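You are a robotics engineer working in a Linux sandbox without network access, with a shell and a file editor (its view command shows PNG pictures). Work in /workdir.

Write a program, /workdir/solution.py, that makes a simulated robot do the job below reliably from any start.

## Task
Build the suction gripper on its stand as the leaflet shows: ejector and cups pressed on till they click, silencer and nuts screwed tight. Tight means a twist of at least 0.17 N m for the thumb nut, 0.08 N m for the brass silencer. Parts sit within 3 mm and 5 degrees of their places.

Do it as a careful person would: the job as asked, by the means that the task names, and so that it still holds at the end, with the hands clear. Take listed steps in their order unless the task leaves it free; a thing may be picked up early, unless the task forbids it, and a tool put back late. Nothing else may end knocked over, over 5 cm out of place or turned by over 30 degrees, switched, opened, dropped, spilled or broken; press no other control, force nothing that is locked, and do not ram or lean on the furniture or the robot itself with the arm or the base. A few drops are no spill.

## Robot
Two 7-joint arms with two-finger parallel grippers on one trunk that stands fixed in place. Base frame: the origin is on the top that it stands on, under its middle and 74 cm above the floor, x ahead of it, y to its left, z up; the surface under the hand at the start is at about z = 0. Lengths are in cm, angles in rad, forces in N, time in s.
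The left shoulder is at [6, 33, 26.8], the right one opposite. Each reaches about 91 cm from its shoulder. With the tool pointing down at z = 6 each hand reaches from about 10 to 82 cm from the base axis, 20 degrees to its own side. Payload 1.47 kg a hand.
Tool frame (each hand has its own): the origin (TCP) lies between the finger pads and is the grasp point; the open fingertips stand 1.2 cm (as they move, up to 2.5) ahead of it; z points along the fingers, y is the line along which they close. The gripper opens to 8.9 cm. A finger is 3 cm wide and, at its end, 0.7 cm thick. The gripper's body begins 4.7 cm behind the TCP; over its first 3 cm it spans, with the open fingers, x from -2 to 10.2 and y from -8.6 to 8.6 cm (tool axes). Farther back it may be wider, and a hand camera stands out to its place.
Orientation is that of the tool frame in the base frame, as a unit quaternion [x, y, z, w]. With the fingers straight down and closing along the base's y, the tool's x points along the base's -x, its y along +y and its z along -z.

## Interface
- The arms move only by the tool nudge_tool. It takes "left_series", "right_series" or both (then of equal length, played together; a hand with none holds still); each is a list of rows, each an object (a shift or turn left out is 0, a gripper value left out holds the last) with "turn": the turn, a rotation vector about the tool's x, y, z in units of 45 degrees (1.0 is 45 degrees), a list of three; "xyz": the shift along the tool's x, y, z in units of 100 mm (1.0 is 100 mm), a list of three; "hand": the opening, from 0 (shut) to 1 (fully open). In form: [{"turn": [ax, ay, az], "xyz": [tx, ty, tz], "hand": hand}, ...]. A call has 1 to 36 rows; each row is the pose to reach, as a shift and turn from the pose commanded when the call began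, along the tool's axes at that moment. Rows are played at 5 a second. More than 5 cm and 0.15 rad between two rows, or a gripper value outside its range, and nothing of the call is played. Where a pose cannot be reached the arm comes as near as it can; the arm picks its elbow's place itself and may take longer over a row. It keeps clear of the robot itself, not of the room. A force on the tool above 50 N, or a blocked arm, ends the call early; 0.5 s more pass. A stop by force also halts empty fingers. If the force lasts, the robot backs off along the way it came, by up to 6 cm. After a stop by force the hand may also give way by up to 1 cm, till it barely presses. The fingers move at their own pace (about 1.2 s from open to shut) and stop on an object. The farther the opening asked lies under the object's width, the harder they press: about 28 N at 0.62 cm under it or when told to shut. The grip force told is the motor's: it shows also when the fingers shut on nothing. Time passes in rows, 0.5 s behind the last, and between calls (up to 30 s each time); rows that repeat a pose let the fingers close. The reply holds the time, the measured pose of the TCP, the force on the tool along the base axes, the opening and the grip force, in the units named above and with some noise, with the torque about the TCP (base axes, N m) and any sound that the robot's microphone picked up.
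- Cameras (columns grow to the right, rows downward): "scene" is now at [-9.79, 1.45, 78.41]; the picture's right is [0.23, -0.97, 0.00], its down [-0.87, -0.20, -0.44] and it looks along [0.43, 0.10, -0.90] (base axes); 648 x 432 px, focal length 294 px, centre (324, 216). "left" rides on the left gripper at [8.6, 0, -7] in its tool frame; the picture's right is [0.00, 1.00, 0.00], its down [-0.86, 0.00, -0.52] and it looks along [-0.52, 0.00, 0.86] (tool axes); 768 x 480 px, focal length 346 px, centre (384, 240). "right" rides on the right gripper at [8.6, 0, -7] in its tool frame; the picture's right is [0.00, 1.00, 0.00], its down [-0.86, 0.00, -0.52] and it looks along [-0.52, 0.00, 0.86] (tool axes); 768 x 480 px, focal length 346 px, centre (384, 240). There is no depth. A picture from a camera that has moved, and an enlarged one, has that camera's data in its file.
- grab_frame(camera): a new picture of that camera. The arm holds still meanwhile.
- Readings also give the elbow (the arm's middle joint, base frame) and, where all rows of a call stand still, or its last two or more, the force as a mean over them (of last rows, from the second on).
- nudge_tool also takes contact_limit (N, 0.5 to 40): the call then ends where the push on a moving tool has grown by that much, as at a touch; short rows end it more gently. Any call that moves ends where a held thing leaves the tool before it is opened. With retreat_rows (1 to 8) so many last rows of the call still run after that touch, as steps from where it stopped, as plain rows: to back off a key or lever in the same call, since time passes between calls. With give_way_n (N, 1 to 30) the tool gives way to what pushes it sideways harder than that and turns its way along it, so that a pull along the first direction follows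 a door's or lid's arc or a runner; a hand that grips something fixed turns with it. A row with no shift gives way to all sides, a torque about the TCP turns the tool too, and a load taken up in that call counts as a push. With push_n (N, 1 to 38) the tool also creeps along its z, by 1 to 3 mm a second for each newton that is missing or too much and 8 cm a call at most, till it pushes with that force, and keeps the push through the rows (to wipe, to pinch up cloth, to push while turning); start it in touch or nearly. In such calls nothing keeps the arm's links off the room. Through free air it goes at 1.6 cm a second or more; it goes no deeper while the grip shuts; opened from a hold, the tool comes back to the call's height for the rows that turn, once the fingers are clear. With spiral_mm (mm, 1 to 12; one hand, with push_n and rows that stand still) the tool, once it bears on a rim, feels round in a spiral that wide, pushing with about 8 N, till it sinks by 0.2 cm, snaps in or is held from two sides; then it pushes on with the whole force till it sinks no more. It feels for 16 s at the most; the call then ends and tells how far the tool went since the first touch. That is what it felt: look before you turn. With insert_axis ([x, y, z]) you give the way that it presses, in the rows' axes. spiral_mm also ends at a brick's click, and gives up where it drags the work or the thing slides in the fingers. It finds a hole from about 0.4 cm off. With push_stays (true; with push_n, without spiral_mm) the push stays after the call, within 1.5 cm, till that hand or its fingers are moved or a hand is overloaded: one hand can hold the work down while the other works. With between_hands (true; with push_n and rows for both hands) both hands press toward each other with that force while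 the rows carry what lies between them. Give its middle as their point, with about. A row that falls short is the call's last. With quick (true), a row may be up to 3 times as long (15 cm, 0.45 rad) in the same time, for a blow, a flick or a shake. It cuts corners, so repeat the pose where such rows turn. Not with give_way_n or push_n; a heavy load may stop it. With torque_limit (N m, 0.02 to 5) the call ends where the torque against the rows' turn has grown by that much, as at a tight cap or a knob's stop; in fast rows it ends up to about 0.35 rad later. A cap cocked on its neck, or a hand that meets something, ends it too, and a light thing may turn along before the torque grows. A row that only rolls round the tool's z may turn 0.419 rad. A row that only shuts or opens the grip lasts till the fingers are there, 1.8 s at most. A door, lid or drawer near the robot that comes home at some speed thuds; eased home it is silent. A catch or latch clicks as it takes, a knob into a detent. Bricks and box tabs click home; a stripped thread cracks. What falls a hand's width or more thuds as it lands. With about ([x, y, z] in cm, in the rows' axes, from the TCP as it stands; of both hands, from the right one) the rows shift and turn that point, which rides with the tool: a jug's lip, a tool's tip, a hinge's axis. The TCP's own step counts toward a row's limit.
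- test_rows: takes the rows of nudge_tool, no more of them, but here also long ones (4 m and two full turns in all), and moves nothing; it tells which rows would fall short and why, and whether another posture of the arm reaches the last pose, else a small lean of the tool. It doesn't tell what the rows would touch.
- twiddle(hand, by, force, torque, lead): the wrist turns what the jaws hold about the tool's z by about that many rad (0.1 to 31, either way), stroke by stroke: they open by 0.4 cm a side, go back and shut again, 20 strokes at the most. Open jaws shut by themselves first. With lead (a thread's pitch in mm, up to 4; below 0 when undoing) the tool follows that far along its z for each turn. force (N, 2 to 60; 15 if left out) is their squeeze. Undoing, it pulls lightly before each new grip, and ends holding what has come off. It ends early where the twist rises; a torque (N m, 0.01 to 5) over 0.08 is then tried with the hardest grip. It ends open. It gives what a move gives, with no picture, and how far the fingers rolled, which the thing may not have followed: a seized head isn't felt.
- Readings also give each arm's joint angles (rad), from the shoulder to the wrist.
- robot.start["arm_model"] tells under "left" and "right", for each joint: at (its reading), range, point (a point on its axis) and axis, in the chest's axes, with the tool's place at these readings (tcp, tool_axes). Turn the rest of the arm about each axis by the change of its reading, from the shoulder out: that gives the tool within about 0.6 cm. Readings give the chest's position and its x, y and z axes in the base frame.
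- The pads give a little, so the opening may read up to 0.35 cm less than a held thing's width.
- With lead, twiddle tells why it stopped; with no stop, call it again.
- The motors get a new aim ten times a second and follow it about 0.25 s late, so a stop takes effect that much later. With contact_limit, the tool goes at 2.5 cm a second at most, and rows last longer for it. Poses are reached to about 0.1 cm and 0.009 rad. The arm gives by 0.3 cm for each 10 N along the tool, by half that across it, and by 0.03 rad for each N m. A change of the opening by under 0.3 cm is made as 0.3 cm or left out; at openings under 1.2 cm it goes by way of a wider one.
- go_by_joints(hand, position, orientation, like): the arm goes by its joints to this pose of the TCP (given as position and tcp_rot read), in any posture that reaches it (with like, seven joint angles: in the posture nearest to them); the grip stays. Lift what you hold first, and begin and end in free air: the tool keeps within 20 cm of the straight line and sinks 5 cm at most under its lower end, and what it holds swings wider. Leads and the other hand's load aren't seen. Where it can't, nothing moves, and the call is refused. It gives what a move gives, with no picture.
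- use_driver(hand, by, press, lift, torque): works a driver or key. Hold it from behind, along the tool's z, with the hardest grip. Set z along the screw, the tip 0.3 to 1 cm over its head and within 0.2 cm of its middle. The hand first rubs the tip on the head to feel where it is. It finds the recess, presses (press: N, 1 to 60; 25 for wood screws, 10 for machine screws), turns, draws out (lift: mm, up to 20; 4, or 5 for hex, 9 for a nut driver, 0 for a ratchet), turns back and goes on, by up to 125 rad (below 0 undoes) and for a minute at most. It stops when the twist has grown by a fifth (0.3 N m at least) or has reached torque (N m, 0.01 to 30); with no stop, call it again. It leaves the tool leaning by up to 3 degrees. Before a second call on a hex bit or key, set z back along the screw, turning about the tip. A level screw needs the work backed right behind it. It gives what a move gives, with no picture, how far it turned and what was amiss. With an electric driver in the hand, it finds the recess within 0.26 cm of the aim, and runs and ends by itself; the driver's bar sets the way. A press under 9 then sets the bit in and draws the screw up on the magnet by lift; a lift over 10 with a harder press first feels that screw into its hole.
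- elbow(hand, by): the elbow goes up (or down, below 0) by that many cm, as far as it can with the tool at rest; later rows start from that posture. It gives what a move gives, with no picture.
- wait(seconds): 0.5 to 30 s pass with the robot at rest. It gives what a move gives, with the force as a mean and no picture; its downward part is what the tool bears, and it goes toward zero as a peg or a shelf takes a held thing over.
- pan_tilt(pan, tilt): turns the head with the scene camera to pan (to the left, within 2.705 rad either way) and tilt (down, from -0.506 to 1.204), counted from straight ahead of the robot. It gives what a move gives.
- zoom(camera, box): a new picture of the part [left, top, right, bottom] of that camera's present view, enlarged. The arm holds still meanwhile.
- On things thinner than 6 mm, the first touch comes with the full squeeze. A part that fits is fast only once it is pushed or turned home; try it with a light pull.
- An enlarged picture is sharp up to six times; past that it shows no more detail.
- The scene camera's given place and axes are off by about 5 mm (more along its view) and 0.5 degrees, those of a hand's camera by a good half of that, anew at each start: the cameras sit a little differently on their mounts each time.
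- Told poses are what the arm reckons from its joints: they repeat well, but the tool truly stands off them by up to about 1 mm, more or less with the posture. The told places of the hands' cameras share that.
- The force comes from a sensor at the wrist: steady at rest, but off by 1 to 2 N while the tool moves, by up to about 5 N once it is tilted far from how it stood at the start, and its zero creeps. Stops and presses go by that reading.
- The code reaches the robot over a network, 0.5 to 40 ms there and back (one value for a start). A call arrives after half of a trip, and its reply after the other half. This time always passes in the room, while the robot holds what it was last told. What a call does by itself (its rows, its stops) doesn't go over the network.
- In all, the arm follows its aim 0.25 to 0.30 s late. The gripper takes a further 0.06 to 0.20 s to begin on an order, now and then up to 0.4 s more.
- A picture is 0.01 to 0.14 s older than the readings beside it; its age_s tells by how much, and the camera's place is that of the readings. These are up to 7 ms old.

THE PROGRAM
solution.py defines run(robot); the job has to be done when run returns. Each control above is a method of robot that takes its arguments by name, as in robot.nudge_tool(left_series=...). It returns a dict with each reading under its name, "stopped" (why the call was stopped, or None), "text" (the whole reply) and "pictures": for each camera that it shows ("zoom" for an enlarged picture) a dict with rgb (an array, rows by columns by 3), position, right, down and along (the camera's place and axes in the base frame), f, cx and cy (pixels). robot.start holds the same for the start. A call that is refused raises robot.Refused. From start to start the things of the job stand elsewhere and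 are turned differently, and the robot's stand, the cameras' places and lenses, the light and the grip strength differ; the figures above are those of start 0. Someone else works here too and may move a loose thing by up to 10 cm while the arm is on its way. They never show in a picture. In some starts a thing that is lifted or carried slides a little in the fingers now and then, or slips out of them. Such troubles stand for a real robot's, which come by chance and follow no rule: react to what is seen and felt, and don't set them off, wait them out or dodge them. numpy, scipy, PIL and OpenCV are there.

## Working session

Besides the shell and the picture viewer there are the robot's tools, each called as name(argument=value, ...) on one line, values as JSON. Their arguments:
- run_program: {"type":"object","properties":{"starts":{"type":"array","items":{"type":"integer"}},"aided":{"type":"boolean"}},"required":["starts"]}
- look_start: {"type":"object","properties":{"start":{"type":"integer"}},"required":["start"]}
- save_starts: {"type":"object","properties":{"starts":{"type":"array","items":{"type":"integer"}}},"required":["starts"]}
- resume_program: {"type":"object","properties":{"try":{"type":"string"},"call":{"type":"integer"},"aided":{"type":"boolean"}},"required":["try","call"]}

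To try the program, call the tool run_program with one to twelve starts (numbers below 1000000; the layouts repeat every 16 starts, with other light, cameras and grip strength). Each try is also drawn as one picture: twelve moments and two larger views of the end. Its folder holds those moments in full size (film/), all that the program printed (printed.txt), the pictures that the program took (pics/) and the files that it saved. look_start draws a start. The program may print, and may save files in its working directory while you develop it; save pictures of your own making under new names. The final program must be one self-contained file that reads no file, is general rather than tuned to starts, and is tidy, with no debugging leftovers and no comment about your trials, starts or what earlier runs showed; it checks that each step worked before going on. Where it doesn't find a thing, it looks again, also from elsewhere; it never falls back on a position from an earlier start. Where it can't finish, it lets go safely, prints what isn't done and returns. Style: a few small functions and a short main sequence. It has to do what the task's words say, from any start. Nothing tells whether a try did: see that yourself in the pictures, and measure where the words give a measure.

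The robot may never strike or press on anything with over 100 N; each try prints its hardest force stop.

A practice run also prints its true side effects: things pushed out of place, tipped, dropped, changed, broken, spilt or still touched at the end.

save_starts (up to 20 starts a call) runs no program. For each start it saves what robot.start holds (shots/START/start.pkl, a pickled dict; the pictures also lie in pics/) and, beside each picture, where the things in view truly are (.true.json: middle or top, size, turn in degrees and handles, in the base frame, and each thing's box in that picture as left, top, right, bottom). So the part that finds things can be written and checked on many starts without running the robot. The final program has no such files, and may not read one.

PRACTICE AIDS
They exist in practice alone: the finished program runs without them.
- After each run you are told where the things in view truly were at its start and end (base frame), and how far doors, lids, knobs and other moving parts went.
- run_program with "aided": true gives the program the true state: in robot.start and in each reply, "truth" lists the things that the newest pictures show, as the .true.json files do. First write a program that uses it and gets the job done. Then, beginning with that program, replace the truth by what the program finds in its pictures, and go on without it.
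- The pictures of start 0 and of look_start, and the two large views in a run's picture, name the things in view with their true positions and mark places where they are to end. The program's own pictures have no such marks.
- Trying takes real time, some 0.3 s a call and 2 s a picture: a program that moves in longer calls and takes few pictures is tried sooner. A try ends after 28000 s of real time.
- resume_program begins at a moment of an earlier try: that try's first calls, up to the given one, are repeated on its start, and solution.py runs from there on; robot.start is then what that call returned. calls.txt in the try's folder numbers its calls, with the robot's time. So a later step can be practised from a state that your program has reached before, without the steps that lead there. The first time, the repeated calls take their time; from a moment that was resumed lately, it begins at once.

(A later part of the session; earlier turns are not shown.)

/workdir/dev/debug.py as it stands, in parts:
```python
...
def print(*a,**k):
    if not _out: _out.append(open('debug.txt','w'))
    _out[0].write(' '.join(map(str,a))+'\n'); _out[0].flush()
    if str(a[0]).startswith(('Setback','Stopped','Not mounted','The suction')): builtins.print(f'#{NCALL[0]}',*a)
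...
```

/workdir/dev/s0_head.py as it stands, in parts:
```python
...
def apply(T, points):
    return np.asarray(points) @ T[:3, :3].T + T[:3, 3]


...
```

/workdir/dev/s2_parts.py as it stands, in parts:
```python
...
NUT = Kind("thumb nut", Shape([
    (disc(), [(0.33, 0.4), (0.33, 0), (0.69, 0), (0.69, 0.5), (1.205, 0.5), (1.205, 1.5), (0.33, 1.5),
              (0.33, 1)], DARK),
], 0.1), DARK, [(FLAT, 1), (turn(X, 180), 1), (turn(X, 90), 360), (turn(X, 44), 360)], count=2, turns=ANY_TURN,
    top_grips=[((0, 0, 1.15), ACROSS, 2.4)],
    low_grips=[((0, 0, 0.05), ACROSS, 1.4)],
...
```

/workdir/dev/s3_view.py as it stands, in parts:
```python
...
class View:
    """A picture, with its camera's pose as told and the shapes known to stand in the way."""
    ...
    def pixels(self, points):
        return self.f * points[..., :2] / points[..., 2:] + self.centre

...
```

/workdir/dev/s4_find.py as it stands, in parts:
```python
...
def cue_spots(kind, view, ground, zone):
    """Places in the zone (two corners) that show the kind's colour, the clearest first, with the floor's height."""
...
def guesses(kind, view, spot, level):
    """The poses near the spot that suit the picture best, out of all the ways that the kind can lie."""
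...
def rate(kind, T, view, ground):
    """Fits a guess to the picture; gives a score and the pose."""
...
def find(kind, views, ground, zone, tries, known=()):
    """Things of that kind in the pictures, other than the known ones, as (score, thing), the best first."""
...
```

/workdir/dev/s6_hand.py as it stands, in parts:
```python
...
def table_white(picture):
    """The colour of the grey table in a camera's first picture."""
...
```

View /workdir/pics/m.png

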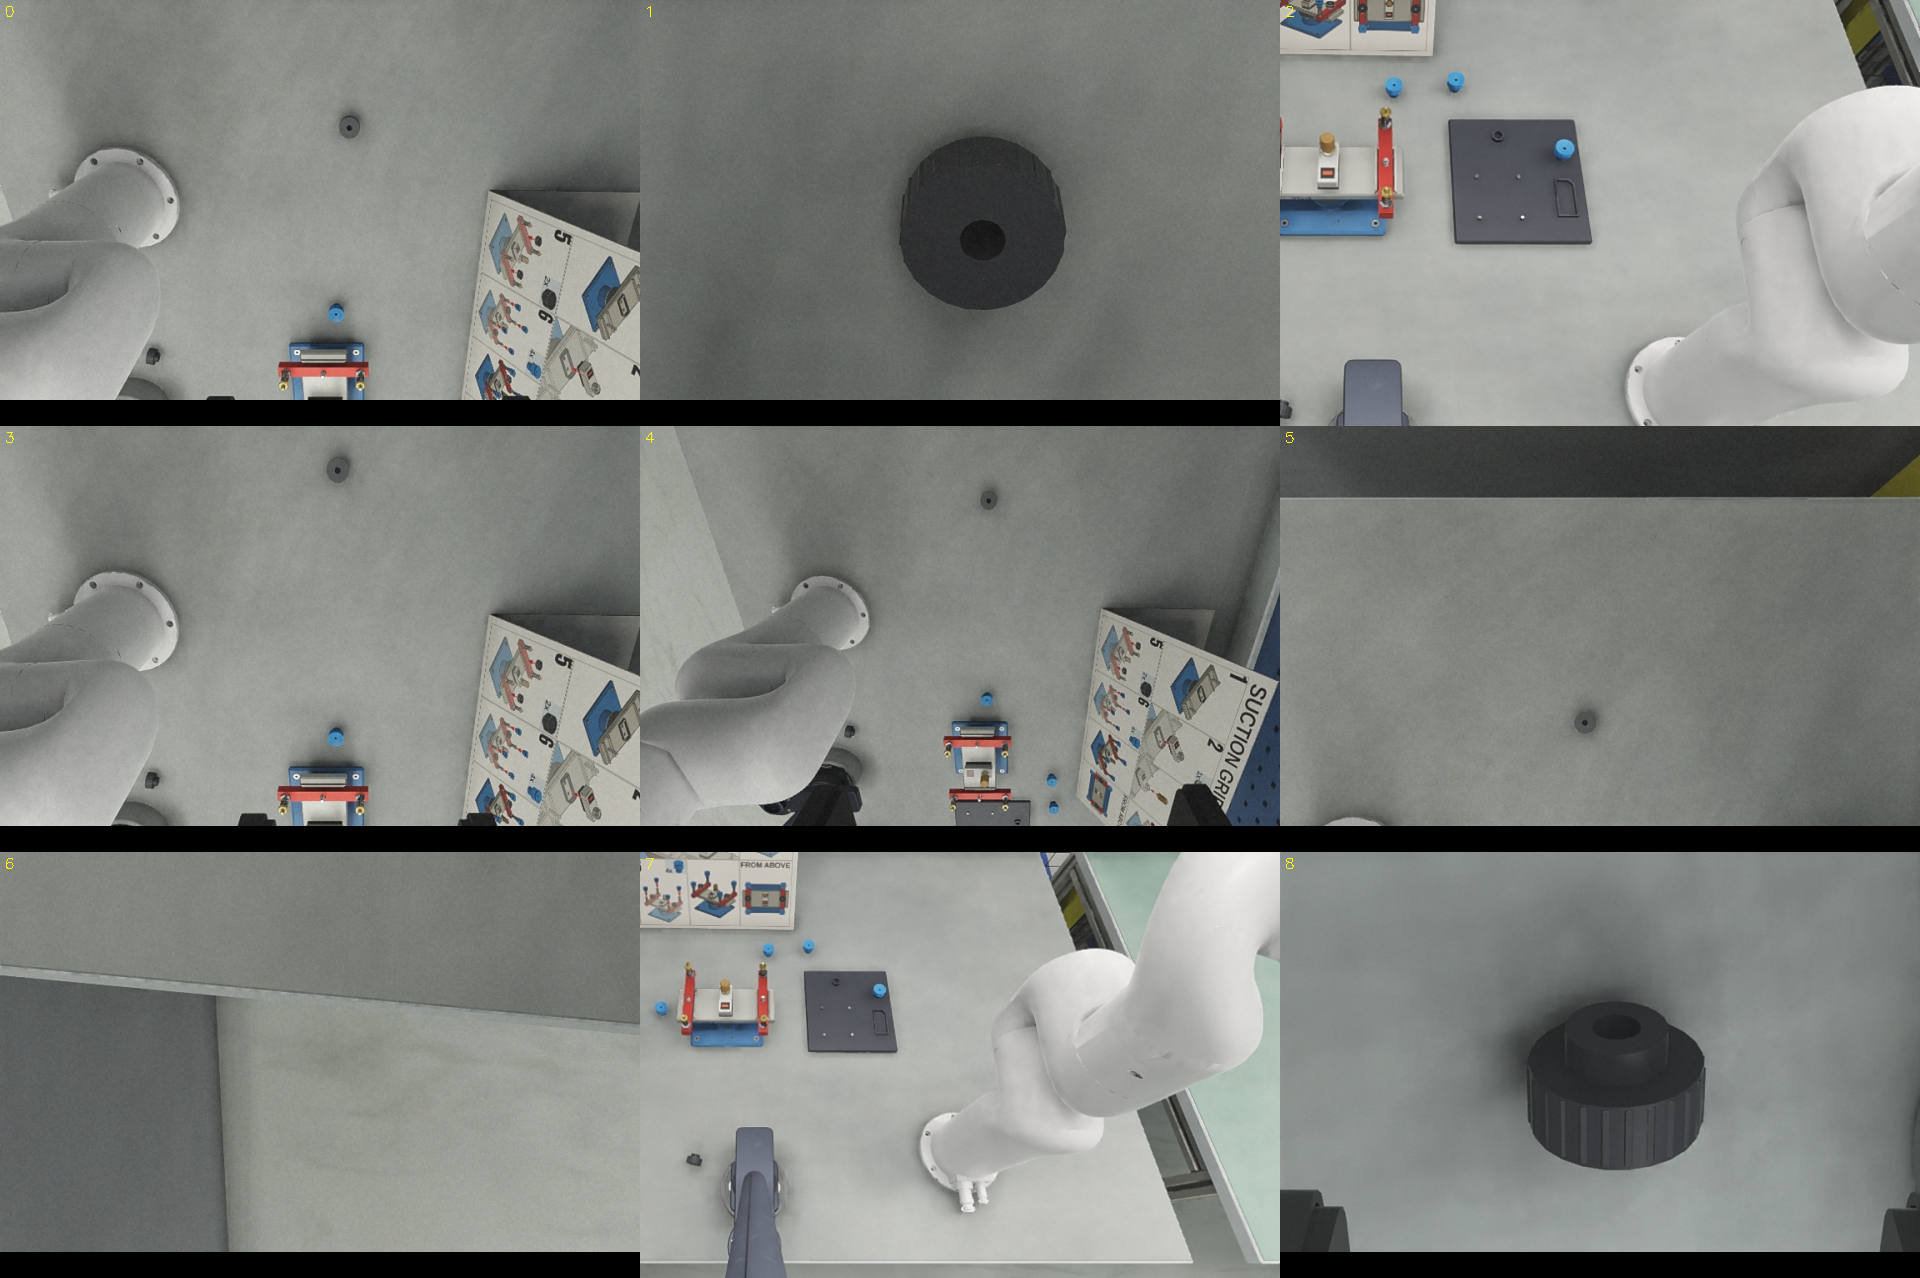

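```bash
cd /workdir/dev; cat s2_parts.py; cat n2.py; cat why.py
```

```text
# ---------------------------------------------------------------- the kit (z up as built, z = 0 at the foot)

@dataclass(eq=False)
class Kind:
    name: str
    shape: Shape
    cue: int                # the colour by which it is first noticed
    rests: list             # the ways it can lie: (turn, the turn about z after which it looks the same)
    sure: float = 3         # the least score of a find that is believed
    cue_z: float = 1        # how high that colour shows
    floors: tuple = ()      # faces that parts may lie on: (half length, half width, height)
    count: int = 1
    turns: tuple = (0,)     # the turns about its own z that leave it the same
    top_grips: tuple = ()   # grips from above: (point between the pads, closing axes, width)
    low_grips: tuple = ()   # grips that leave room for a grip from above
    odd_grips: tuple = ()   # further grips that will do to carry it to a free place
    entry: float = 0        # how far it goes into or over its seat
    proud: float = 0        # how far it may stand above its place once it has entered
    give: float = 0         # how far it may squash in a grip
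    twist: float = 0        # the torque that it is screwed tight with
    push: float = 0         # the force that it is pressed home with


@dataclass(eq=False)
class Thing:
    kind: Kind
    T: np.ndarray
    loose: bool = True

    @property
    def middle(self):
        return apply(self.T, self.kind.shape.middle)

    @property
    def cloud(self):
        return apply(self.T, self.kind.shape.cloud)


PLATE_Z, STUD_Y, BAR_Z, BARB_X, COLLAR_Z, PORT_X, PORT_Z = 6.2, 6.4, 1.39, 5.0, 4.4, 1.3, 2.7
FLAT, ANY_TURN = np.eye(4), tuple(range(0, 360, 15))
ACROSS = [turn(Z, a)[:3, 1] for a in range(0, 180, 15)]

STAND = Kind("stand", Shape([
    (rect(5.5, 6.5), [(-0.3, 0), (0, 0.3), (0, 0.7), (-0.3, 1)], BLUE),
    (disc(), [(2.3, 1), (2.3, 4.2)], BLUE),
    (disc(), [(3.15, 4.2), (3.15, 5)], STEEL),
    (rect(3.2, 8.5), [(-0.2, 5), (0, 5.2), (0, 6), (-0.2, PLATE_Z)], STEEL),
    (rect(2.235, 0.935, key=0.52), [(0.24, PLATE_Z), (0.24, 6.8), (0, 6.8), (0, 6.201)], DARK, STEEL),
    *[(disc(s * 1.1), [(0.28, 6.202), (0.28, 6.204)], DARK) for s in (1, -1)],
    *[(disc(0, s * STUD_Y), [(0.3, PLATE_Z), (0.3, 8.6), (0.2, 8.7)], STEEL) for s in (1, -1)],
    *[(disc(s * 4.3, t * 5.3, 12), [(0.48, 1), (0.45, 1.15)], STEEL) for s, t in product((1, -1), repeat=2)],
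], 0.3), BLUE, [(FLAT, 360)], sure=1.5, cue_z=0.5, floors=[(5.5, 6.5, 1), (3.2, 8.5, PLATE_Z)])

HOLDER = Kind("holder", Shape([
    (rect(8.5, 8), [(0, 0), (0, 0.65), (-0.15, 0.8)], DARK),
    (disc(5.7, 2, 8, 0.5), [(0.78, 0.8), (0.78, 1.4), (0.55, 1.4), (0.55, 0.81)], DARK),
    (rect(2.28, 1, -2.75, -5.5, 0.55), [(0.2, 0.8), (0.2, 1.15), (0, 1.15), (0, 0.81)], DARK),
    *[(disc(x, y, 8), [(0.22, 0.8), (0.22, 1.25)], LIGHT) for x, y in product((-5.5, 0), (0, 5))],
], 0.4), DARK, [(FLAT, 360)], sure=1.5, floors=[(8.5, 8, 0.8)])

LEAFLET = Kind("leaflet", Shape([(outline([(-9, 0), (9, 0), (4.5, 26.5)]), [(0, -21), (0, 21)], STEEL)], 0.8),
               LIGHT, [(turn(X, 90), 360)], sure=0.6, cue_z=13)

EJECTOR = Kind("ejector", Shape([
    (rect(2.2, 0.9, key=0.5), [(-0.08, 0), (0, 0.08), (0, 0.65)], DARK),
    (rect(2.6, 1.1), [(-0.1, 0.65), (0, 0.75), (0, 1.95), (-0.1, 2.05)], LIGHT),
    (disc(PORT_X, 0, 8, 0.5), [(0.86, 2.05), (0.86, PORT_Z), (0.64, PORT_Z), (0.52, 2.56), (0.52, 2.06)], STEEL, DARK),
    (rect(0.7, 0.82, -1.5), [(0, 2.05), (0, 2.07)], DARK),
], 0.12), DARK, [(turn(axis, a), 360) for axis, a in ((X, 90), (X, -90), (X, 0), (Y, 90), (Y, -90), (Y, -168))],
    top_grips=[((x, 0, 1.55), [Y], 2.2) for x in (0, 0.9, -0.9)],
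    low_grips=[((0, 0, 1.35), [X], 5.2), *[((x, 0, 1.35), [Y], 2.2) for x in (2, -2)]],
    odd_grips=[((-0.5, 0, 1.03), [Z], 2.7)], sure=3.5, entry=0.6, proud=0.35, push=32)

SILENCER = Kind("silencer", Shape([
    (disc(), [(0.34, 0), (0.44, 0.1), (0.44, 0.6)], BRASS),
    (disc(sides=6), [(0.825, 0.6), (0.925, 0.7), (0.925, 1), (0.825, 1.1)], BRASS),
    (disc(), [(0.8, 1.1), (0.8, 2.6), (0.68, 2.8)], BRASS),
], 0.1), BRASS, [(turn(X, 90), 360), (turn(X, 180), 60), (FLAT, 60)], turns=ANY_TURN,
    top_grips=[((0, 0, 2.3), ACROSS, 1.6)],
    low_grips=[((0, 0, 0.95), ACROSS, 1.85)],
    odd_grips=[((0, 0, 1.4), [Z], 2.8)], sure=2.5, entry=0.6, proud=0.46, twist=0.12)

ARM = Kind("cup arm", Shape([
    (rect(6.1, 0.79), [(0, 0), (0, BAR_Z)], RED),
    (disc(), [(0.365, BAR_Z), (0.365, BAR_Z + 0.002)], DARK),
    *[piece for s in (1, -1) for piece in (
        (disc(s * BARB_X, sides=6), [(0.67, BAR_Z), (0.67, 1.77)], STEEL),
        (disc(s * BARB_X, sides=12), [(0.3, 1.77), (0.3, 4.15)], STEEL),
        (disc(s * BARB_X, sides=16), [(0.55, 4.15), (0.64, 4.23), (0.64, 4.32), (0.55, COLLAR_Z), (0.29, COLLAR_Z),
                                      (0.29, 4.92), (0.18, 5.1)], BRASS))],
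], 0.2), RED, [(FLAT, 180), (turn(X, 92), 360), (turn(X, 35), 360)], count=2, turns=(0, 180),
    top_grips=[((x, 0, 1), [Y], 1.6) for x in (0, 1.5, -1.5, 3, -3, 4.5, -4.5)],
    low_grips=[((x, 0, 0.7), [Z], 1.4) for x in (2.6, -2.6)],
    odd_grips=[((x, 0, 2.4), [X, Y], 0.7) for x in (BARB_X, -BARB_X)], sure=2, entry=2.5, proud=0.2)

NUT = Kind("thumb nut", Shape([
    (disc(), [(0.33, 0.4), (0.33, 0), (0.69, 0), (0.69, 0.5), (1.205, 0.5), (1.205, 1.5), (0.33, 1.5),
              (0.33, 1)], DARK),
], 0.1), DARK, [(FLAT, 1), (turn(X, 180), 1), (turn(X, 90), 360), (turn(X, 44), 360)], count=2, turns=ANY_TURN,
    top_grips=[((0, 0, 1.15), ACROSS, 2.4)],
    low_grips=[((0, 0, 0.05), ACROSS, 1.4)],
    odd_grips=[((0, 0, 0.75), [Z], 1.5)], sure=4, entry=1.1, proud=0.8, twist=0.25)

CUP = Kind("suction cup", Shape([
    (disc(), [(0.3, 0.33), (0.43, 0), (0.69, 0), (0.69, 0.88), (1.055, 1.05), (0.78, 1.33), (1.055, 1.55), (0.78, 1.8),
              (1.11, 2.2), (0.19, 1.95), (0.19, 1.6)], BLUE, DARK),
], 0.1), BLUE, [(FLAT, 1), (turn(X, 180), 1), (turn(X, 88), 360), (turn(X, 70), 360)], count=4, turns=ANY_TURN,
    top_grips=[((0, 0, 1.7), ACROSS, 2.2)],
    low_grips=[((0, 0, 0.4), ACROSS, 1.4)],
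    odd_grips=[((0, 0, 1.1), [Z], 2.2)], sure=2.2, entry=0.7, proud=0.5, give=0.8, push=25)

PARTS = (ARM, CUP, SILENCER, NUT, EJECTOR)      # the easiest to see first


@dataclass(eq=False)
class Seat:
    """Where a part belongs, in the stand's frame; the guide is the seat of the part that it goes on."""
    kind: Kind
    T: np.ndarray
    guide: "Seat" = None
    part: Thing = None


def leaflet_steps():
    ejector = Seat(EJECTOR, pose(PLATE_Z * Z))
    silencer = Seat(SILENCER, ejector.T @ pose((PORT_X, 0, PORT_Z - SILENCER.entry)), ejector)
    arms = [Seat(ARM, pose((0, side * STUD_Y, PLATE_Z))) for side in (1, -1)]
    nuts = [Seat(NUT, arm.T @ pose(BAR_Z * Z)) for arm in arms]
    cups = [Seat(CUP, arm.T @ pose((end * BARB_X, 0, COLLAR_Z)), arm) for arm in arms for end in (1, -1)]
    return [ejector, silencer, *arms, *nuts, *cups]
from lib import *
def test(run,state,idx,kinds,zone,tries):
    d='/workdir/runs/'+run; b,seats=offline(f'{d}/state_{state}.pkl'); L=pickle.load(open(d+'/log.pkl','rb'))
    cams={c.name:c for c in (b.head,*[h.camera for h in b.hands])}
    b.things=[t for t in b.things if not t.loose or t.kind is HOLDER]
    V=[]
    for i in idx:
        c=cams[L[i]['hand']]; v=View(L[i],c.white,c.mount)
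        if c.name!='scene':
            h=b.hands[c.name=='right']; v.tool=v.told@inv(h.lens); v.expect(finger_shape(8.88),v.tool)
        V.append(with_screens(v,b.things))
    for k in kinds:
        t=time.time(); r=find(k,V,b.ground,np.array(zone),tries,b.parts)
        print(run,idx,k.name,'; '.join(f"{s:.1f} {t.middle.round(1)} t{degrees_between(t.T[:3,2],Z):.0f}" for s,t in r[:5]),'%.0fs'%(time.time()-t))
    return b,V,r
if __name__=='__main__':
    Z1=[(1, -52, 0), (63, 58, 5)]; Z3=[(-8, -62, 0), (72, 62, 9)]
    b,V,r=test('030_start76',379,range(112,117),[NUT],Z1,4)
    ims=[draw(V[0],[r[0][1]]),np.dstack([V[0].news[...,DARK]*255]*3)]
    test('030_start76',379,range(122,127),[NUT],Z3,21)
    test('030_start79',188,range(60,65),[ARM],Z1,4)
    b,V,r=test('030_start79',188,range(70,75),[ARM],Z3,21)
    ims.append(draw(V[1],[r[0][1]]))
    b.things.append(r[0][1]); t=time.time(); p=plan_to_mount(b,r[0][1],leaflet_steps()[3]) or plan_to_move(b,r[0][1]); print(p and (len(p),p[1].width,p[1].spare,(r[0][1].T@p[1].tool)[:3]),time.time()-t)
    L=pickle.load(open('/workdir/runs/030_start80/log.pkl','rb')); i=[i for i,p in enumerate(L) if p['call']>400 and p['hand']=='scene'][0]; print([(k,L[k]['hand']) for k in range(i,i+6)])
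    test('030_start80',387,range(i,i+5),[CUP],Z3,21)
    b,seats=offline("/workdir/runs/030_start80/state_387.pkl"); part=min(b.loose(CUP),key=lambda p:p.middle[0])
    t=time.time(); p=plan_to_mount(b,part,seats[9]) or plan_to_move(b,part); print(p and (len(p),p[0].name,p[1].width,p[1].spare,(part.T@p[1].tool)[:3]),time.time()-t)
    mont(ims,'/workdir/pics/m.png',3,648)
from lib import *
from collections import Counter
P={0:'012_start0',10:'012_start10',**{s:f'017_start{s}' for s in (1,2,3,5,6,7)},**{s:f'018_start{s}' for s in (4,8,9,11,13,14,15)}}
def why_arm(bench,hand,q):
    T, balls = hand.linkage.balls(q)
    near, out = np.r_[bench.leaflet.cloud, bench.stand.cloud[::20] + 6 * Z], bench.other(hand).keep_out
    r=[]
    if hand.linkage.strain(q)>=3: r.append('strain%.1f'%hand.linkage.strain(q))
    if balls[:, 0].max() >= bench.leaflet.middle[0] - 4: r.append('wall')
    if balls[:, 2].min() <= 11: r.append('low')
    if cdist(balls, near).min() <= 7: r.append('near')
    d=(cdist(balls, out[:, :3]) - out[:, 3] - 4.4)
    if d.min()<=0: r.append('armout%d/%.1f'%(d.min(0).argmin()//9,d.min()))
    d=cdist(apply(T, HULL), out[:, :3]) - out[:, 3]
    if d.min()<=0: r.append('hullout%d/%.1f'%(d.min(0).argmin()//9,d.min()))
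    return r
def why(bench,hand,T):
    qs=hand.linkage.postures(T)
    if not qs: return 'noIK'
    w=[why_arm(bench,hand,q) for q in qs]
    return 'ok' if any(not x for x in w) else ','.join(w[0])
```

```bash
cd /workdir/dev; cat > t104.py <<'E'
from lib import *
R='/workdir/runs/039_start104/pics/'
def pic(n,name='zoom',R=R):
    d=json.load(open(R+'%03d_%s.json'%(n,name))); d['rgb']=cv2.imread(R+'%03d_%s.png'%(n,name))[...,::-1]; return d
if __name__=='__main__':
    white=table_white(pic(0,'left')); print(white)
    for n,at in ((215,(33.9,41.7,1)),(232,(32.8,50.1,1)),(252,(32.8,50.1,1)),(255,(32.8,50.1,1))):
        v=View(pic(n),white)
        uv=v.pixels(apply(inv(v.camera),np.array(at)))
        u,w=np.rint(uv).astype(int)
        lv=v.rgb.mean(2)
        print(n,uv,'\n',lv[w-15:w+16:3,u-18:u+19:3])
        zone=np.array([(25,at[1]-6,0),(42,at[1]+6,5)])
        print([(s[0].round(1)) for s in cue_spots(NUT,v,[],zone)][:3])
        print([(round(s,2),t.middle) for s,t in find(NUT,[v],[],zone,3)], NUT.sure)
        g=guesses(NUT,v,np.array(at),0); print([round(s,2) for s,T in g],[round(rate(NUT,T,v,[])[0],2) for s,T in g])
E
OMP_NUM_THREADS=1 timeout 200 python3 t104.py
```

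```text
[124. 128. 123.]
215 [423.51 153.4 ] 
 [[1.05 0.87 0.81 0.78 0.58 0.66 0.65 0.69 0.77 0.91 0.97 1.05 1.13]
 [0.96 0.84 0.38 0.62 0.7  0.76 0.43 0.61 0.69 0.85 0.96 1.05 1.08]
 [0.93 0.56 0.71 0.69 0.63 0.72 0.7  0.61 0.69 0.86 0.94 1.02 1.06]
 [0.99 0.7  0.73 0.69 0.68 0.72 0.71 0.7  0.43 0.9  0.87 1.   1.03]
 [0.93 0.71 0.75 0.73 0.4  0.75 0.72 0.71 0.7  0.9  0.92 1.01 1.05]
 [1.01 0.71 0.7  0.69 0.27 0.25 0.72 0.7  0.68 0.95 0.97 1.01 1.01]
 [1.09 0.73 0.7  0.76 0.22 0.56 0.71 0.73 0.68 1.01 0.97 1.01 1.07]
 [1.01 0.73 0.72 0.74 0.74 0.73 0.72 0.73 0.78 0.97 0.98 1.04 1.08]
 [0.99 1.   0.71 0.71 0.74 0.74 0.7  0.73 0.97 0.99 1.   1.06 1.06]
 [1.07 1.02 1.13 0.74 0.69 0.7  0.98 1.03 0.97 1.03 1.06 1.06 1.08]
 [1.1  1.08 1.07 1.05 0.96 1.01 1.   0.99 1.02 1.08 1.11 1.08 1.08]]
[array([33.5, 41.7,  1. ]), array([33.4, 41.7,  1. ]), array([33.5, 41.6,  1. ])]
[] 4
[np.float64(1.37), np.float64(-0.02), np.float64(-0.98), np.float64(-1.01)] [np.float64(0.6), np.float64(-0.29), np.float64(-1.29), np.float64(-0.73)]
232 [409.81  52.98] 
 [[0.97 0.88 0.84 0.53 0.59 0.56 0.56 0.65 0.69 0.82 0.93 1.02 1.05]
 [0.97 0.89 0.67 0.7  0.7  0.67 0.68 0.6  0.64 0.72 0.92 1.   1.  ]
 [0.93 0.7  0.7  0.73 0.69 0.71 0.69 0.68 0.5  0.68 0.89 0.98 1.  ]
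 [0.84 0.71 0.74 0.72 0.68 0.7  0.65 0.67 0.67 0.74 0.87 1.01 1.05]
 [0.66 0.7  0.71 0.71 0.28 0.45 0.7  0.69 0.71 0.8  0.86 1.01 1.06]
 [0.67 0.64 0.7  0.59 0.29 0.3  0.71 0.67 0.69 0.91 0.94 0.95 1.03]
 [0.79 0.68 0.7  0.73 0.27 0.48 0.66 0.67 0.68 0.88 0.92 0.98 1.01]
 [0.95 0.68 0.7  0.67 0.69 0.66 0.71 0.68 0.71 0.92 0.96 1.02 1.05]
 [0.95 0.71 0.66 0.69 0.7  0.67 0.67 0.68 0.92 0.91 1.   1.04 1.02]
 [0.98 0.93 0.79 0.69 0.73 0.71 0.67 0.79 0.96 0.97 1.   1.06 1.07]
 [1.01 1.   1.01 0.95 0.95 0.8  0.96 0.91 0.96 0.96 1.02 1.05 1.06]]
[array([32.4, 50.1,  1. ]), array([32.3, 50.1,  1. ]), array([32.4, 50. ,  1. ])]
[] 4
[np.float64(-0.03), np.float64(-1.2), np.float64(-1.35), np.float64(-2.14)] [np.float64(0.29), np.float64(-0.89), np.float64(-0.8), np.float64(-1.88)]
252 [421.48  89.33] 
 [[0.94 0.94 0.9  0.84 0.81 0.78 0.74 0.74 0.79 0.9  0.93 1.04 0.98]
 [0.95 0.95 0.86 0.77 0.8  0.75 0.67 0.7  0.74 0.82 0.9  0.94 0.93]
 [0.93 0.89 0.83 0.55 0.63 0.62 0.61 0.48 0.74 0.83 0.9  0.94 0.93]
 [0.96 0.9  0.84 0.63 0.61 0.61 0.59 0.61 0.69 0.76 0.87 0.92 0.94]
 [0.93 0.9  0.62 0.61 0.66 0.61 0.59 0.61 0.57 0.8  0.89 0.97 0.94]
 [0.91 0.93 0.62 0.59 0.62 0.23 0.52 0.61 0.57 0.83 0.86 0.93 0.89]
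 [0.95 0.91 0.61 0.64 0.65 0.33 0.61 0.58 0.63 0.9  0.91 0.91 0.92]
 [0.93 0.87 0.88 0.65 0.64 0.63 0.63 0.62 0.92 0.87 0.91 0.91 0.94]
 [0.91 0.92 0.86 0.72 0.62 0.61 0.63 0.73 0.9  0.89 0.95 0.98 1.  ]
 [0.95 0.98 0.93 0.88 0.92 0.93 0.94 0.92 0.91 0.93 0.97 0.97 0.96]
 [0.98 0.97 0.94 0.93 0.95 0.86 0.92 0.91 0.93 0.91 0.93 0.96 0.99]]
[array([32.4, 50.1,  1. ]), array([32.4, 50. ,  1. ]), array([32.6, 50. ,  1. ])]
[(np.float64(4.99), array([32.41, 50.19,  0.75]))] 4
[np.float64(4.1), np.float64(2.8), np.float64(1.0), np.float64(0.95)] [np.float64(5.03), np.float64(3.96), np.float64(1.95), np.float64(1.47)]
255 [370.4  356.93] 
 [[0.91 0.89 0.76 0.74 0.75 0.72 0.7  0.69 0.74 0.83 0.93 0.96 1.03]
 [0.91 0.85 0.67 0.65 0.67 0.65 0.65 0.66 0.69 0.78 0.83 0.93 1.  ]
 [0.93 0.82 0.7  0.66 0.65 0.65 0.65 0.65 0.52 0.76 0.81 0.89 0.99]
 [0.91 0.67 0.65 0.65 0.68 0.64 0.66 0.66 0.62 0.74 0.86 0.91 0.98]
 [0.94 0.68 0.68 0.7  0.3  0.29 0.69 0.69 0.64 0.77 0.89 0.91 0.99]
 [0.97 0.67 0.72 0.76 0.25 0.27 0.67 0.67 0.64 0.84 0.87 0.93 1.  ]
 [0.9  0.68 0.7  0.65 0.75 0.67 0.7  0.71 0.68 0.86 0.86 0.95 0.97]
 [0.84 0.83 0.67 0.71 0.69 0.67 0.67 0.65 0.61 0.86 0.97 0.98 1.04]
 [0.92 0.95 0.71 0.68 0.65 0.68 0.65 0.56 0.89 0.93 0.97 1.02 1.06]
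 [0.95 0.96 0.91 0.91 0.87 0.86 0.91 0.87 0.92 0.93 0.99 1.03 1.03]
 [0.96 0.97 0.9  0.95 0.92 0.9  0.89 0.89 0.94 1.03 1.05 1.04 1.08]]
[array([32.5, 50.3,  1. ]), array([32.3, 50.3,  1. ]), array([32.5, 50.1,  1. ])]
[] 4
[np.float64(0.56), np.float64(-0.76), np.float64(-1.5), np.float64(-1.56)] [np.float64(0.92), np.float64(-0.32), np.float64(-1.43), np.float64(-1.13)]
```

```bash
cd /workdir/runs; for d in 02[5-9]* 03[0-8]*; do echo "$d $(ls $d | grep -c state_) $(ls $d | grep state_ | sed 's/state_//;s/.pkl//' | sort -n | head -2 | tr '\n' ' ') $(ls $d | grep log.pkl)"; done | column -c 200; cat ../dev/debug.py; cat ../dev/eq.py | head -30; nproc
```

```text
# ---- development only
import pickle, time, functools, builtins
np.set_printoptions(precision=2, suppress=True, linewidth=200)
LOG=[]; NCALL=[0]; _out=[]
def print(*a,**k):
    if not _out: _out.append(open('debug.txt','w'))
    _out[0].write(' '.join(map(str,a))+'\n'); _out[0].flush()
    if str(a[0]).startswith(('Setback','Stopped','Not mounted','The suction')): builtins.print(f'#{NCALL[0]}',*a)
class Spy:
    def __init__(s,r): s.r=r; s.start=r.start; s.Refused=r.Refused
    def __getattr__(s,k):
        def f(**a):
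            NCALL[0]+=1
            try: r=getattr(s.r,k)(**a)
            except s.Refused as e:
                NCALL[0]-=1; print('   REFUSED',k,a.get('hand'),np.array(a.get('position',0)),np.array(a.get('like',0)),e); raise
            n=a.get('hand') or ('left' if 'left_series' in a else 'right')
            if k=='zoom': LOG.append(dict(r['pictures']['zoom'],hand=a['camera'],call=NCALL[0]))
            elif k not in('pan_tilt','grab_frame'):
                opt={q:v for q,v in a.items() if q not in('insert_axis','left_series','right_series','position','orientation','like','hand')}
                extra=[l for l in r['text'].split('\n') if not l.startswith(('left_','right_','time_s','chest','head pan','stopped')) and 'joints allow' not in l and l.strip()]
                print(f"   #{NCALL[0]} {r['time_s']:.0f}s {k[:5]} {n[0]} {opt or ''} p{r[n+'_position']} F{r[n+'_force']} gap {r[n+'_finger_gap']}/{r[n+'_finger_force']}",(r['stopped'] or '').split('; the commanded')[0].replace('the force on the tool changed by as much as was asked','TOUCH'),' | '.join(extra)[:420])
            return r
        return f
def trace(name,fmt):
    g=globals(); f=g[name]
    @functools.wraps(f)
    def w(*a,**k):
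        t=time.process_time()
        try: r=f(*a,**k)
        except Trouble as e: print(f'{name} TROUBLE {e}'); raise
        print(f'{name}:',fmt(r,*a,**k),f'({time.process_time()-t:.1f}s)'); return r
    g[name]=w
def ptxt(T): return f"{T[:3,3]} yaw {np.degrees(np.arctan2(T[1,0],T[0,0])):.1f} tilt {degrees_between(T[:3,2],Z):.1f}"
def btxt(A,B): b=between(A,B); return f"{b[:3]} {np.degrees(b[3:]).round(1)}"
_adjust=adjust; LAST=[None]
def adjust(*a):
    LAST[0]=_adjust(*a); return LAST[0]
trace('find',lambda r,kind,*a:f"{kind.name} "+'; '.join(f"{s:.1f} {t.middle.round(1)} t{degrees_between(t.T[:3,2],Z):.0f}" for s,t in r[:kind.count+1]))
trace('calibrate',lambda r,c,v,st,*a:f"{c.name} n{len(v)} mount {btxt(FLAT,c.mount)} stand {ptxt(st.T)} share {LAST[0][1]:.2f}")
_refine=refine; FIT=[None]
def refine(shape,T,views,spread,reaches,axes=np.eye(3),nudges=(),costs=0):
    r=_refine(shape,T,views,spread,reaches,axes,nudges,costs)
    if len(nudges) or reaches is CLOSE:
        F=pose(apply(T,shape.middle),axes); FIT[0]=f"{btxt(FLAT,inv(F)@r[0]@inv(T)@F)} share {r[1]:.2f} score {r[2]:.1f} pic {len(LOG)-1}"
        FITS.append(dict(kind=[k.name for k in (*PARTS,STAND) if k.shape is shape][0],T=T,pic=len(LOG)-1,spread=spread,axes=axes,nudges=nudges,res=r,camera=views[0].camera,mount=views[0].mount,tool=getattr(views[0],'tool',None),
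            screens=[(([k.name for k in (*PARTS,STAND,HOLDER,LEAFLET,POST) if k.shape is s] or [s.__dict__])[0],W) for s,W in views[0].screens]))
    return r
FITS=[]
trace('check_hold',lambda r,h,v:f"{h.part.kind.name} {FIT[0]}")
trace('seat_as_seen',lambda r,*a:FIT[0])
trace('look_on_seat',lambda r,*a:FIT[0])
trace('lower',lambda r,h,g,feel:f'{is_on(h.part,g,h.part.kind.proud)} off {(h.part.T-g)[:3,3]}')
trace('press',lambda r,*a:r)
trace('look_at',lambda r,b,h,p:f"{r} {ptxt(p.T)} pic {len(LOG)-1}")

def snapshot(bench,seats):
    th=bench.things
    D=dict(things=[(t.kind.name,t.T,t.loose) for t in th],hands=[dict(h.__dict__,robot=None,reading=None,linkage=h.linkage.__dict__,camera=cam_state(h.camera),part=th.index(h.part) if h.part else None) for h in bench.hands],head=cam_state(bench.head),seats=[th.index(s.part) if s.part else None for s in seats],call=NCALL[0])
    pickle.dump(D,open(f'state_{NCALL[0]}.pkl','wb'))
def cam_state(c): return dict(c.__dict__,robot=None,first=dict(f=c.first.f,centre=c.first.centre))
def restore(robot,D):
    def obj(cls,d,**k): o=cls.__new__(cls); o.__dict__.update(d); o.__dict__.update(k); return o
    cam=lambda d: obj(Camera,d,robot=robot,first=obj(View,d['first']))
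    K={k.name:k for k in (*PARTS,STAND,HOLDER,LEAFLET,POST)}
    th=[Thing(K[n],T,l) for n,T,l in D['things']]
    H=[obj(Hand,d,robot=robot,reading=robot.start,linkage=obj(Linkage,d['linkage']),camera=cam(d['camera']),part=None if d['part'] is None else th[d['part']]) for d in D['hands']]
    for h in H: h.home=pose((36, h.side * 46, 60)) @ turn(Z, -h.side * 90) @ DOWN; h.home_q=h.linkage.turned_out(h.home,h.side); h.keep_out=h.linkage.keep_out(h.home_q); h.clicked=False; h.failures=[]
    b=obj(Bench,dict(hands=H,head=cam(D['head']),things=th,leaflet=th[3],stand=th[4],setbacks=0,doubts=[])); NCALL[0]=D['call']
    seats=leaflet_steps()
    for s,i in zip(seats,D.get('seats',[])): s.part=None if i is None else th[i]
    return b,seats

_keep=keep_trying; BENCH=[None]
def keep_trying(bench,seats,task,*a):
    BENCH[0]=bench; print('=====',task.__name__,getattr(getattr(a and a[0],'kind',None),'name',''),f'cpu {time.process_time():.0f}s'); snapshot(bench,seats); return _keep(bench,seats,task,*a)
def dump():
    b=BENCH[0]; pickle.dump(LOG,open('log.pkl','wb'))
    pickle.dump(dict(fits=FITS,white=b and {c.name:c.white for c in (b.head,*[h.camera for h in b.hands])}),open('fits.pkl','wb'))
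_run=run
def run(robot):
    try: _run(Spy(robot))
    finally: dump()
import sys,hashlib
src=open('/workdir/dev/lib.py').read().replace('/workdir/dev/s[0-9]_',sys.argv[1]+'/s[0-9]_')
exec(src)
d='/workdir/runs/035_start94'
D=pickle.load(open(d+'/state_36.pkl','rb')); 
if POST.name!='post':
    D['things']=[(POST.name if n=='post' else n,T,l) for n,T,l in D['things']]
pickle.dump(D,open('/tmp/st%s.pkl'%sys.argv[2],'wb'))
b,seats=offline('/tmp/st%s.pkl'%sys.argv[2]); L=pickle.load(open(d+'/log.pkl','rb'))
cams={c.name:c for c in (b.head,*[h.camera for h in b.hands])}
for s in (seats[0],seats[1],seats[2],seats[4],seats[6]):
    p=plan_to_mount(b,b.loose(s.kind)[0],s); print(s.kind.name,p and (len(p),p[0].name,p[1].tool.ravel()[:12],p[-1].ravel()[:12] if len(p)>2 else ''))
print([len(list(b.routes(h,pose((30,0,30))@DOWN))) for h in b.hands], b.hands[0].home_q)
b.things=[t for t in b.things if not t.loose or t.kind is HOLDER]
V=[View(L[i],cams[L[i]['hand']].white,cams[L[i]['hand']].mount) for i in range(1,4)]
print(find_parts(b,V,[(1,-52,0),(63,58,5)],3,2),[t.middle for t in b.parts])
P=pickle.load(open('/workdir/shots/3/start.pkl','rb'))['pictures']; print([table_white(p) for p in P.values()])
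2bash: column: command not found
```

```bash
cd /workdir; cat runs/039_start103/printed.txt; sed -n 40,140p runs/039_start103/calls.txt | awk '{printf "%s:%s:%s  ",$1,$2,$4} END{print ""}'; cat runs/031_start87/printed.txt | cut -c1-200 | head -40
```

```text
Setback: the right arm has no free way.
Setback: the right arm has no free way.
Setback: the right arm has no free way.
Setback: the right arm has no free way.
Setback: the right arm has no free way.
Setback: the right arm has no free way.
Setback: the right arm has no free way.
Setback: the fingers missed the thumb nut.
The suction gripper is built.
40:103.3:nudge_tool  41:106.3:nudge_tool  42:107.8:nudge_tool  43:109.8:nudge_tool  44:112.5:nudge_tool  45:114.6:go_by_joints  46:115.9:go_by_joints  47:118.0:go_by_joints  48:120.4:go_by_joints  49:122.5:go_by_joints  50:123.7:go_by_joints  51:125.6:go_by_joints  52:126.7:go_by_joints  53:128.4:go_by_joints  54:129.5:go_by_joints  55:131.1:go_by_joints  56:132.2:go_by_joints  57:134.9:go_by_joints  58:136.1:go_by_joints  59:139.5:go_by_joints  60:145.6:nudge_tool  61:149.9:nudge_tool  62:151.4:nudge_tool  63:153.4:nudge_tool  64:156.0:nudge_tool  65:158.6:go_by_joints  66:163.4:go_by_joints  67:163.5:zoom  68:163.5:zoom  69:163.5:zoom  70:163.6:zoom  71:163.6:zoom  72:163.6:zoom  73:198.8:go_by_joints  74:202.2:nudge_tool  75:202.2:zoom  76:206.0:nudge_tool  77:209.0:nudge_tool  78:210.8:nudge_tool  79:213.7:nudge_tool  80:219.9:go_by_joints  81:219.9:zoom  82:224.4:nudge_tool  83:227.5:go_by_joints  84:228.9:nudge_tool  85:228.9:zoom  86:230.1:nudge_tool  87:233.1:nudge_tool  88:234.8:nudge_tool  89:236.4:nudge_tool  90:238.8:nudge_tool  91:242.0:go_by_joints  92:245.4:go_by_joints  93:249.3:nudge_tool  94:249.3:zoom  95:254.4:nudge_tool  96:256.0:nudge_tool  97:273.2:nudge_tool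  98:273.2:zoom  99:278.9:nudge_tool  100:280.9:nudge_tool  101:283.0:nudge_tool  102:283.1:zoom  103:288.5:nudge_tool  104:293.1:go_by_joints  105:297.4:go_by_joints  106:301.4:nudge_tool  107:301.5:zoom  108:303.8:nudge_tool  109:306.7:nudge_tool  110:308.5:nudge_tool  111:311.7:nudge_tool  112:316.6:go_by_joints  113:316.6:zoom  114:320.9:nudge_tool  115:325.9:go_by_joints  116:327.3:nudge_tool  117:327.3:zoom  118:328.6:nudge_tool  119:331.6:nudge_tool  120:333.3:nudge_tool  121:335.1:nudge_tool  122:337.4:nudge_tool  123:340.8:go_by_joints  124:342.4:go_by_joints  125:345.4:nudge_tool  126:345.4:zoom  127:350.1:nudge_tool  128:351.3:nudge_tool  129:352.5:nudge_tool  130:353.6:nudge_tool  131:355.4:nudge_tool  132:425.1:twiddle  133:427.1:nudge_tool  134:427.1:zoom  135:431.8:go_by_joints  136:435.9:nudge_tool  137:435.9:zoom  138:438.4:nudge_tool  139:441.4:nudge_tool  140:443.2:nudge_tool  
#45 DROP silencer at [ 40. -13.  17.]
#47 Setback: the silencer slipped out of the fingers.
#89 DROP ejector at [34. -0. 18.]
#91 Setback: the ejector slipped out of the fingers.
#95 Setback: the ejector is not on its seat.
#125 Setback: the right arm has no free way.
#145 Setback: the fingers missed the ejector.
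#284 DROP thumb nut at [39.  0. 16.]
#286 Setback: the thumb nut slipped out of the fingers.
#289 Setback: the thumb nut is not on its seat.
#383 The suction gripper is built.
```

```bash
cd /workdir; sed -n 28,46p runs/039_start103/calls.txt; ls runs/039_start103/film; grep -n -B28 -A30 "no free way" runs/031_start87/debug.txt | cut -c1-330; cd runs; for d in 02[5-9]* 03[0-8]*; do echo -n "$d:$(ls $d | grep state_ | sed 's/state_//;s/.pkl//' | sort -n | head -2 | tr '\n' ',')$(ls $d | grep -c log.pkl)  "; done
```

```text
28 54.4 s nudge_tool
29 54.4 s zoom
30 57.0 s go_by_joints
31 58.2 s nudge_tool
32 58.2 s zoom
33 60.8 s go_by_joints
34 61.9 s nudge_tool
35 62.0 s zoom
36 63.7 s zoom
37 95.7 s go_by_joints
38 101.2 s nudge_tool
39 101.2 s zoom
40 103.3 s nudge_tool
41 106.3 s nudge_tool
42 107.8 s nudge_tool
43 109.8 s nudge_tool
44 112.5 s nudge_tool
45 114.6 s go_by_joints
46 115.9 s go_by_joints
00_0s.png
01_28s.png
02_58s.png
03_108s.png
04_135s.png
05_199s.png
06_273s.png
07_341s.png
08_506s.png
09_671s.png
10_955s.png
11_1154s.png
107-   #104 304s go_by l  p[17.95, 7.37, 18.37] F[0.6, 0.1, -0.1] gap 5.24/0.0  
108-   #105 308s nudge l {'contact_limit': 8} p[17.97, 7.45, 10.02] F[0.5, 0.2, 0.0] gap 8.23/0.1  
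109-find: ejector 12.2 [19.5  6.   1.2] t168 (4.3s)
110-look_at: True [19.27  6.17  2.54] yaw -37.5 tilt 168.0 pic 33 (4.5s)
111-   #107 314s nudge l  p[18.38, 6.95, 8.05] F[0.6, 0.2, 0.0] gap 6.83/0.1  
112-   #108 317s nudge l {'contact_limit': 5} p[19.17, 6.21, 3.16] F[0.7, 0.3, -0.2] gap 6.83/0.1  
113-   #109 319s nudge l  p[19.18, 6.21, 3.17] F[0.7, 0.5, 0.2] gap 5.21/27.7  
114-   #110 321s nudge l  p[18.04, 7.11, 10.0] F[0.5, 0.2, -0.7] gap 5.21/27.7  
115-   #111 323s nudge l  p[18.05, 7.09, 19.29] F[0.4, 0.0, -0.7] gap 5.21/27.6  
116-   #112 326s go_by l  p[34.08, 0.61, 30.01] F[1.4, -0.3, 0.4] gap 5.21/27.4  
117-check_hold: ejector [ 0.1  -0.07  0.01] [ 0.2  0.4 -0.6] share 0.67 score 9.3 pic 34 (4.8s)
118-   #114 332s nudge l  p[34.01, 0.62, 30.06] F[1.3, -0.3, 0.5] gap 5.21/27.9  
119-   #115 335s go_by r  p[33.99, -13.59, 30.01] F[0.3, 0.0, -0.4] gap 0.0/21.6  
120-   #116 337s nudge r  p[33.96, -10.71, 29.91] F[0.4, 0.3, -0.5] gap 3.81/0.1  
121-   #118 338s nudge r  p[34.04, -8.68, 29.93] F[0.7, 0.0, -0.6] gap 3.81/0.2  
122-   #119 341s nudge r {'contact_limit': 5} p[34.06, -3.68, 29.98] F[0.6, 0.1, -0.4] gap 3.81/0.1  
123-   #120 343s nudge r  p[34.06, -3.69, 29.97] F[0.4, 0.6, -0.4] gap 2.21/27.9  
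124-   #121 344s nudge l  p[34.01, 0.62, 30.06] F[1.3, -0.2, 1.0] gap 6.41/0.1  
125-   #122 346s nudge l  p[33.94, 10.7, 30.18] F[1.3, -0.3, 1.1] gap 6.41/0.0  
126-   #123 350s go_by l  p[36.01, 46.02, 60.03] F[0.2, 0.0, -0.1] gap 6.41/0.0  
127-   REFUSED go_by_joints right [34.99 -0.05 19.18] [ 0.91 -0.06 -0.06  2.22 -0.01  0.98 -2.29] it found no way there; nothing moved
128-   REFUSED go_by_joints right [34.99 -0.05 19.18] [ 1.21 -0.07 -0.35  2.22 -0.03  0.98 -2.27] it found no way there; nothing moved
129-   #124 351s go_by r  p[34.11, -3.67, 39.98] F[0.5, 0.1, -1.1] gap 2.21/27.9  
130-   REFUSED go_by_joints right [34.99 -0.05 29.18] [ 0.91 -0.14 -0.06  2.01 -0.01  1.27 -2.29] it found no way there; nothing moved
131-   REFUSED go_by_joints right [34.99 -0.05 19.18] [ 0.91 -0.06 -0.06  2.22 -0.01  0.98 -2.29] it found no way there; nothing moved
132-   REFUSED go_by_joints right [34.99 -0.05 19.18] [ 1.21 -0.07 -0.35  2.22 -0.03  0.98 -2.27] it found no way there; nothing moved
133-   #125 352s go_by r  p[34.12, -3.7, 50.03] F[0.6, 0.3, -1.2] gap 2.21/28.0  
134-   REFUSED go_by_joints right [34.99 -0.05 29.18] [ 0.91 -0.14 -0.06  2.01 -0.01  1.27 -2.29] it found no way there; nothing moved
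135:Setback: the right arm has no free way.
136-   #126 358s go_by r  p[15.05, -9.02, 19.19] F[0.1, 0.1, -0.8] gap 2.21/27.7  
137-   #127 364s nudge r {'contact_limit': 8} p[15.06, -9.12, 6.64] F[0.1, 0.0, -1.1] gap 2.21/27.7  
138-   #128 368s nudge r {'contact_limit': 3} p[15.01, -8.99, 3.78] F[-0.1, 0.2, -0.3] gap 2.21/28.1 stopped in row 16 (right hand): TOUCH 
139-   #129 370s nudge r  p[15.01, -8.99, 3.78] F[0.0, 0.2, -0.6] gap 3.39/0.0  
140-   #130 372s nudge r  p[15.01, -8.98, 17.96] F[0.1, 0.2, -0.3] gap 3.39/0.1  
141-   #131 377s go_by r  p[35.96, -46.08, 60.0] F[0.0, 0.1, -0.6] gap 3.39/0.0  
142-find: holder 8.6 [ 36.8 -22.5   0.7] t0 (3.4s)
143-find: cup arm 5.2 [34.7 19.   2.6] t1; 4.7 [45.3  4.5  2.6] t1; 0.0 [43.  -6.8  1.4] t92 (16.5s)
144-find: suction cup 6.8 [ 50.8 -20.8   1.1] t0; 6.4 [21.3 -0.   1.1] t0; 6.4 [ 30.5 -10.3   1.1] t0; 6.2 [48.2 -9.6  1.1] t0 (10.7s)
145-find: silencer 4.8 [21.5 11.8  0.8] t90 (2.7s)
146-find: thumb nut 9.8 [50.6 14.8  0.7] t0; 9.7 [43.9 20.5  0.7] t0; 2.5 [59.8 29.4  1.2] t90 (4.4s)
147-find: ejector 6.4 [15.  -9.   1.4] t2; 2.0 [61.2 29.6  1.2] t168 (18.1s)
148-   #138 411s go_by r  p[15.86, -8.78, 18.0] F[-0.1, -0.2, -0.3] gap 3.39/0.0  
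149-   #139 415s nudge r {'contact_limit': 8} p[15.86, -8.81, 10.66] F[0.1, -0.2, -0.4] gap 5.21/0.1  
150-find: ejector 9.8 [15.1 -9.   1.3] t0 (3.4s)
151-look_at: True [15.06 -9.   -0.  ] yaw 0.1 tilt 0.2 pic 42 (3.5s)
152-   #141 419s nudge r  p[16.04, -8.95, 8.73] F[0.1, -0.3, 0.0] gap 3.81/0.0  
153-   #142 422s nudge r {'contact_limit': 5} p[16.01, -9.04, 3.55] F[0.2, -0.5, -0.2] gap 3.81/0.1  
154-   #143 424s nudge r  p[16.0, -9.06, 3.55] F[0.2, -0.2, -0.3] gap 0.0/22.7  
155-   #144 426s nudge r  p[16.0, -9.06, 3.55] F[0.3, -0.3, -0.2] gap 3.81/0.1  
156-   #145 428s nudge r  p[15.96, -8.95, 10.7] F[0.3, -0.3, -0.4] gap 3.81/0.0  
157-Setback: the fingers missed the ejector.
158-   #146 430s nudge r  p[15.89, -8.91, 17.82] F[0.3, -0.4, -0.2] gap 3.81/0.0  
159-   #147 434s go_by r  p[36.03, -46.02, 60.06] F[0.3, -0.3, -0.4] gap 3.81/0.1  
160-find: holder 8.6 [ 36.8 -22.5   0.7] t0 (3.2s)
161-find: cup arm 5.2 [34.7 19.   2.6] t1; 4.6 [45.3  4.5  2.6] t1; 0.0 [43.  -6.8  1.4] t92 (15.1s)
162-find: suction cup 6.7 [ 50.8 -20.8   1.1] t0; 6.6 [21.3 -0.1  1.1] t0; 6.5 [48.2 -9.6  1.1] t0; 6.4 [ 30.5 -10.3   1.1] t0 (13.3s)
163-find: silencer 4.8 [21.5 11.8  0.8] t90 (2.8s)
164-find: thumb nut 9.8 [50.6 14.8  0.7] t0; 9.7 [43.9 20.5  0.7] t0; 2.4 [60.2 29.1  1.2] t90 (4.8s)
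165-find: ejector 6.5 [20.6 -3.2  1.4] t1; 1.3 [58.7 29.5  1.2] t168 (19.5s)
025_start54:1  026_start54:1  027_start64:0,37,1  027_start65:0,36,1  027_start66:0,36,1  027_start68:0,36,1  027_start69:0,36,1  027_start70:0,36,1  027_start72:0,36,1  027_start73:0,36,1  028_start64:0  029_start66:0  030_start74:0,36,1  030_start75:0,37,1  030_start76:0,36,1  030_start77:0,36,1  030_start78:0,36,1  030_start79:0,36,1  030_start80:0,37,1  030_start81:0,36,1  031_start82:0,36,1  031_start83:0,36,1  031_start84:0,36,1  031_start85:0,36,1  031_start86:0,36,1  031_start87:0,36,1  031_start88:0,36,1  031_start89:0,36,1  032_start82:209,239,1  033_start82:209,226,1  034_start84:225,1  035_start90:0,36,1  035_start91:0,38,1  035_start92:0,36,1  035_start93:0,36,1  035_start94:0,36,1  035_start95:0,36,1  035_start96:0,37,1  035_start97:0,36,1  036_start91:273,1  037_start92:75,1  038_start92:75,1  
```

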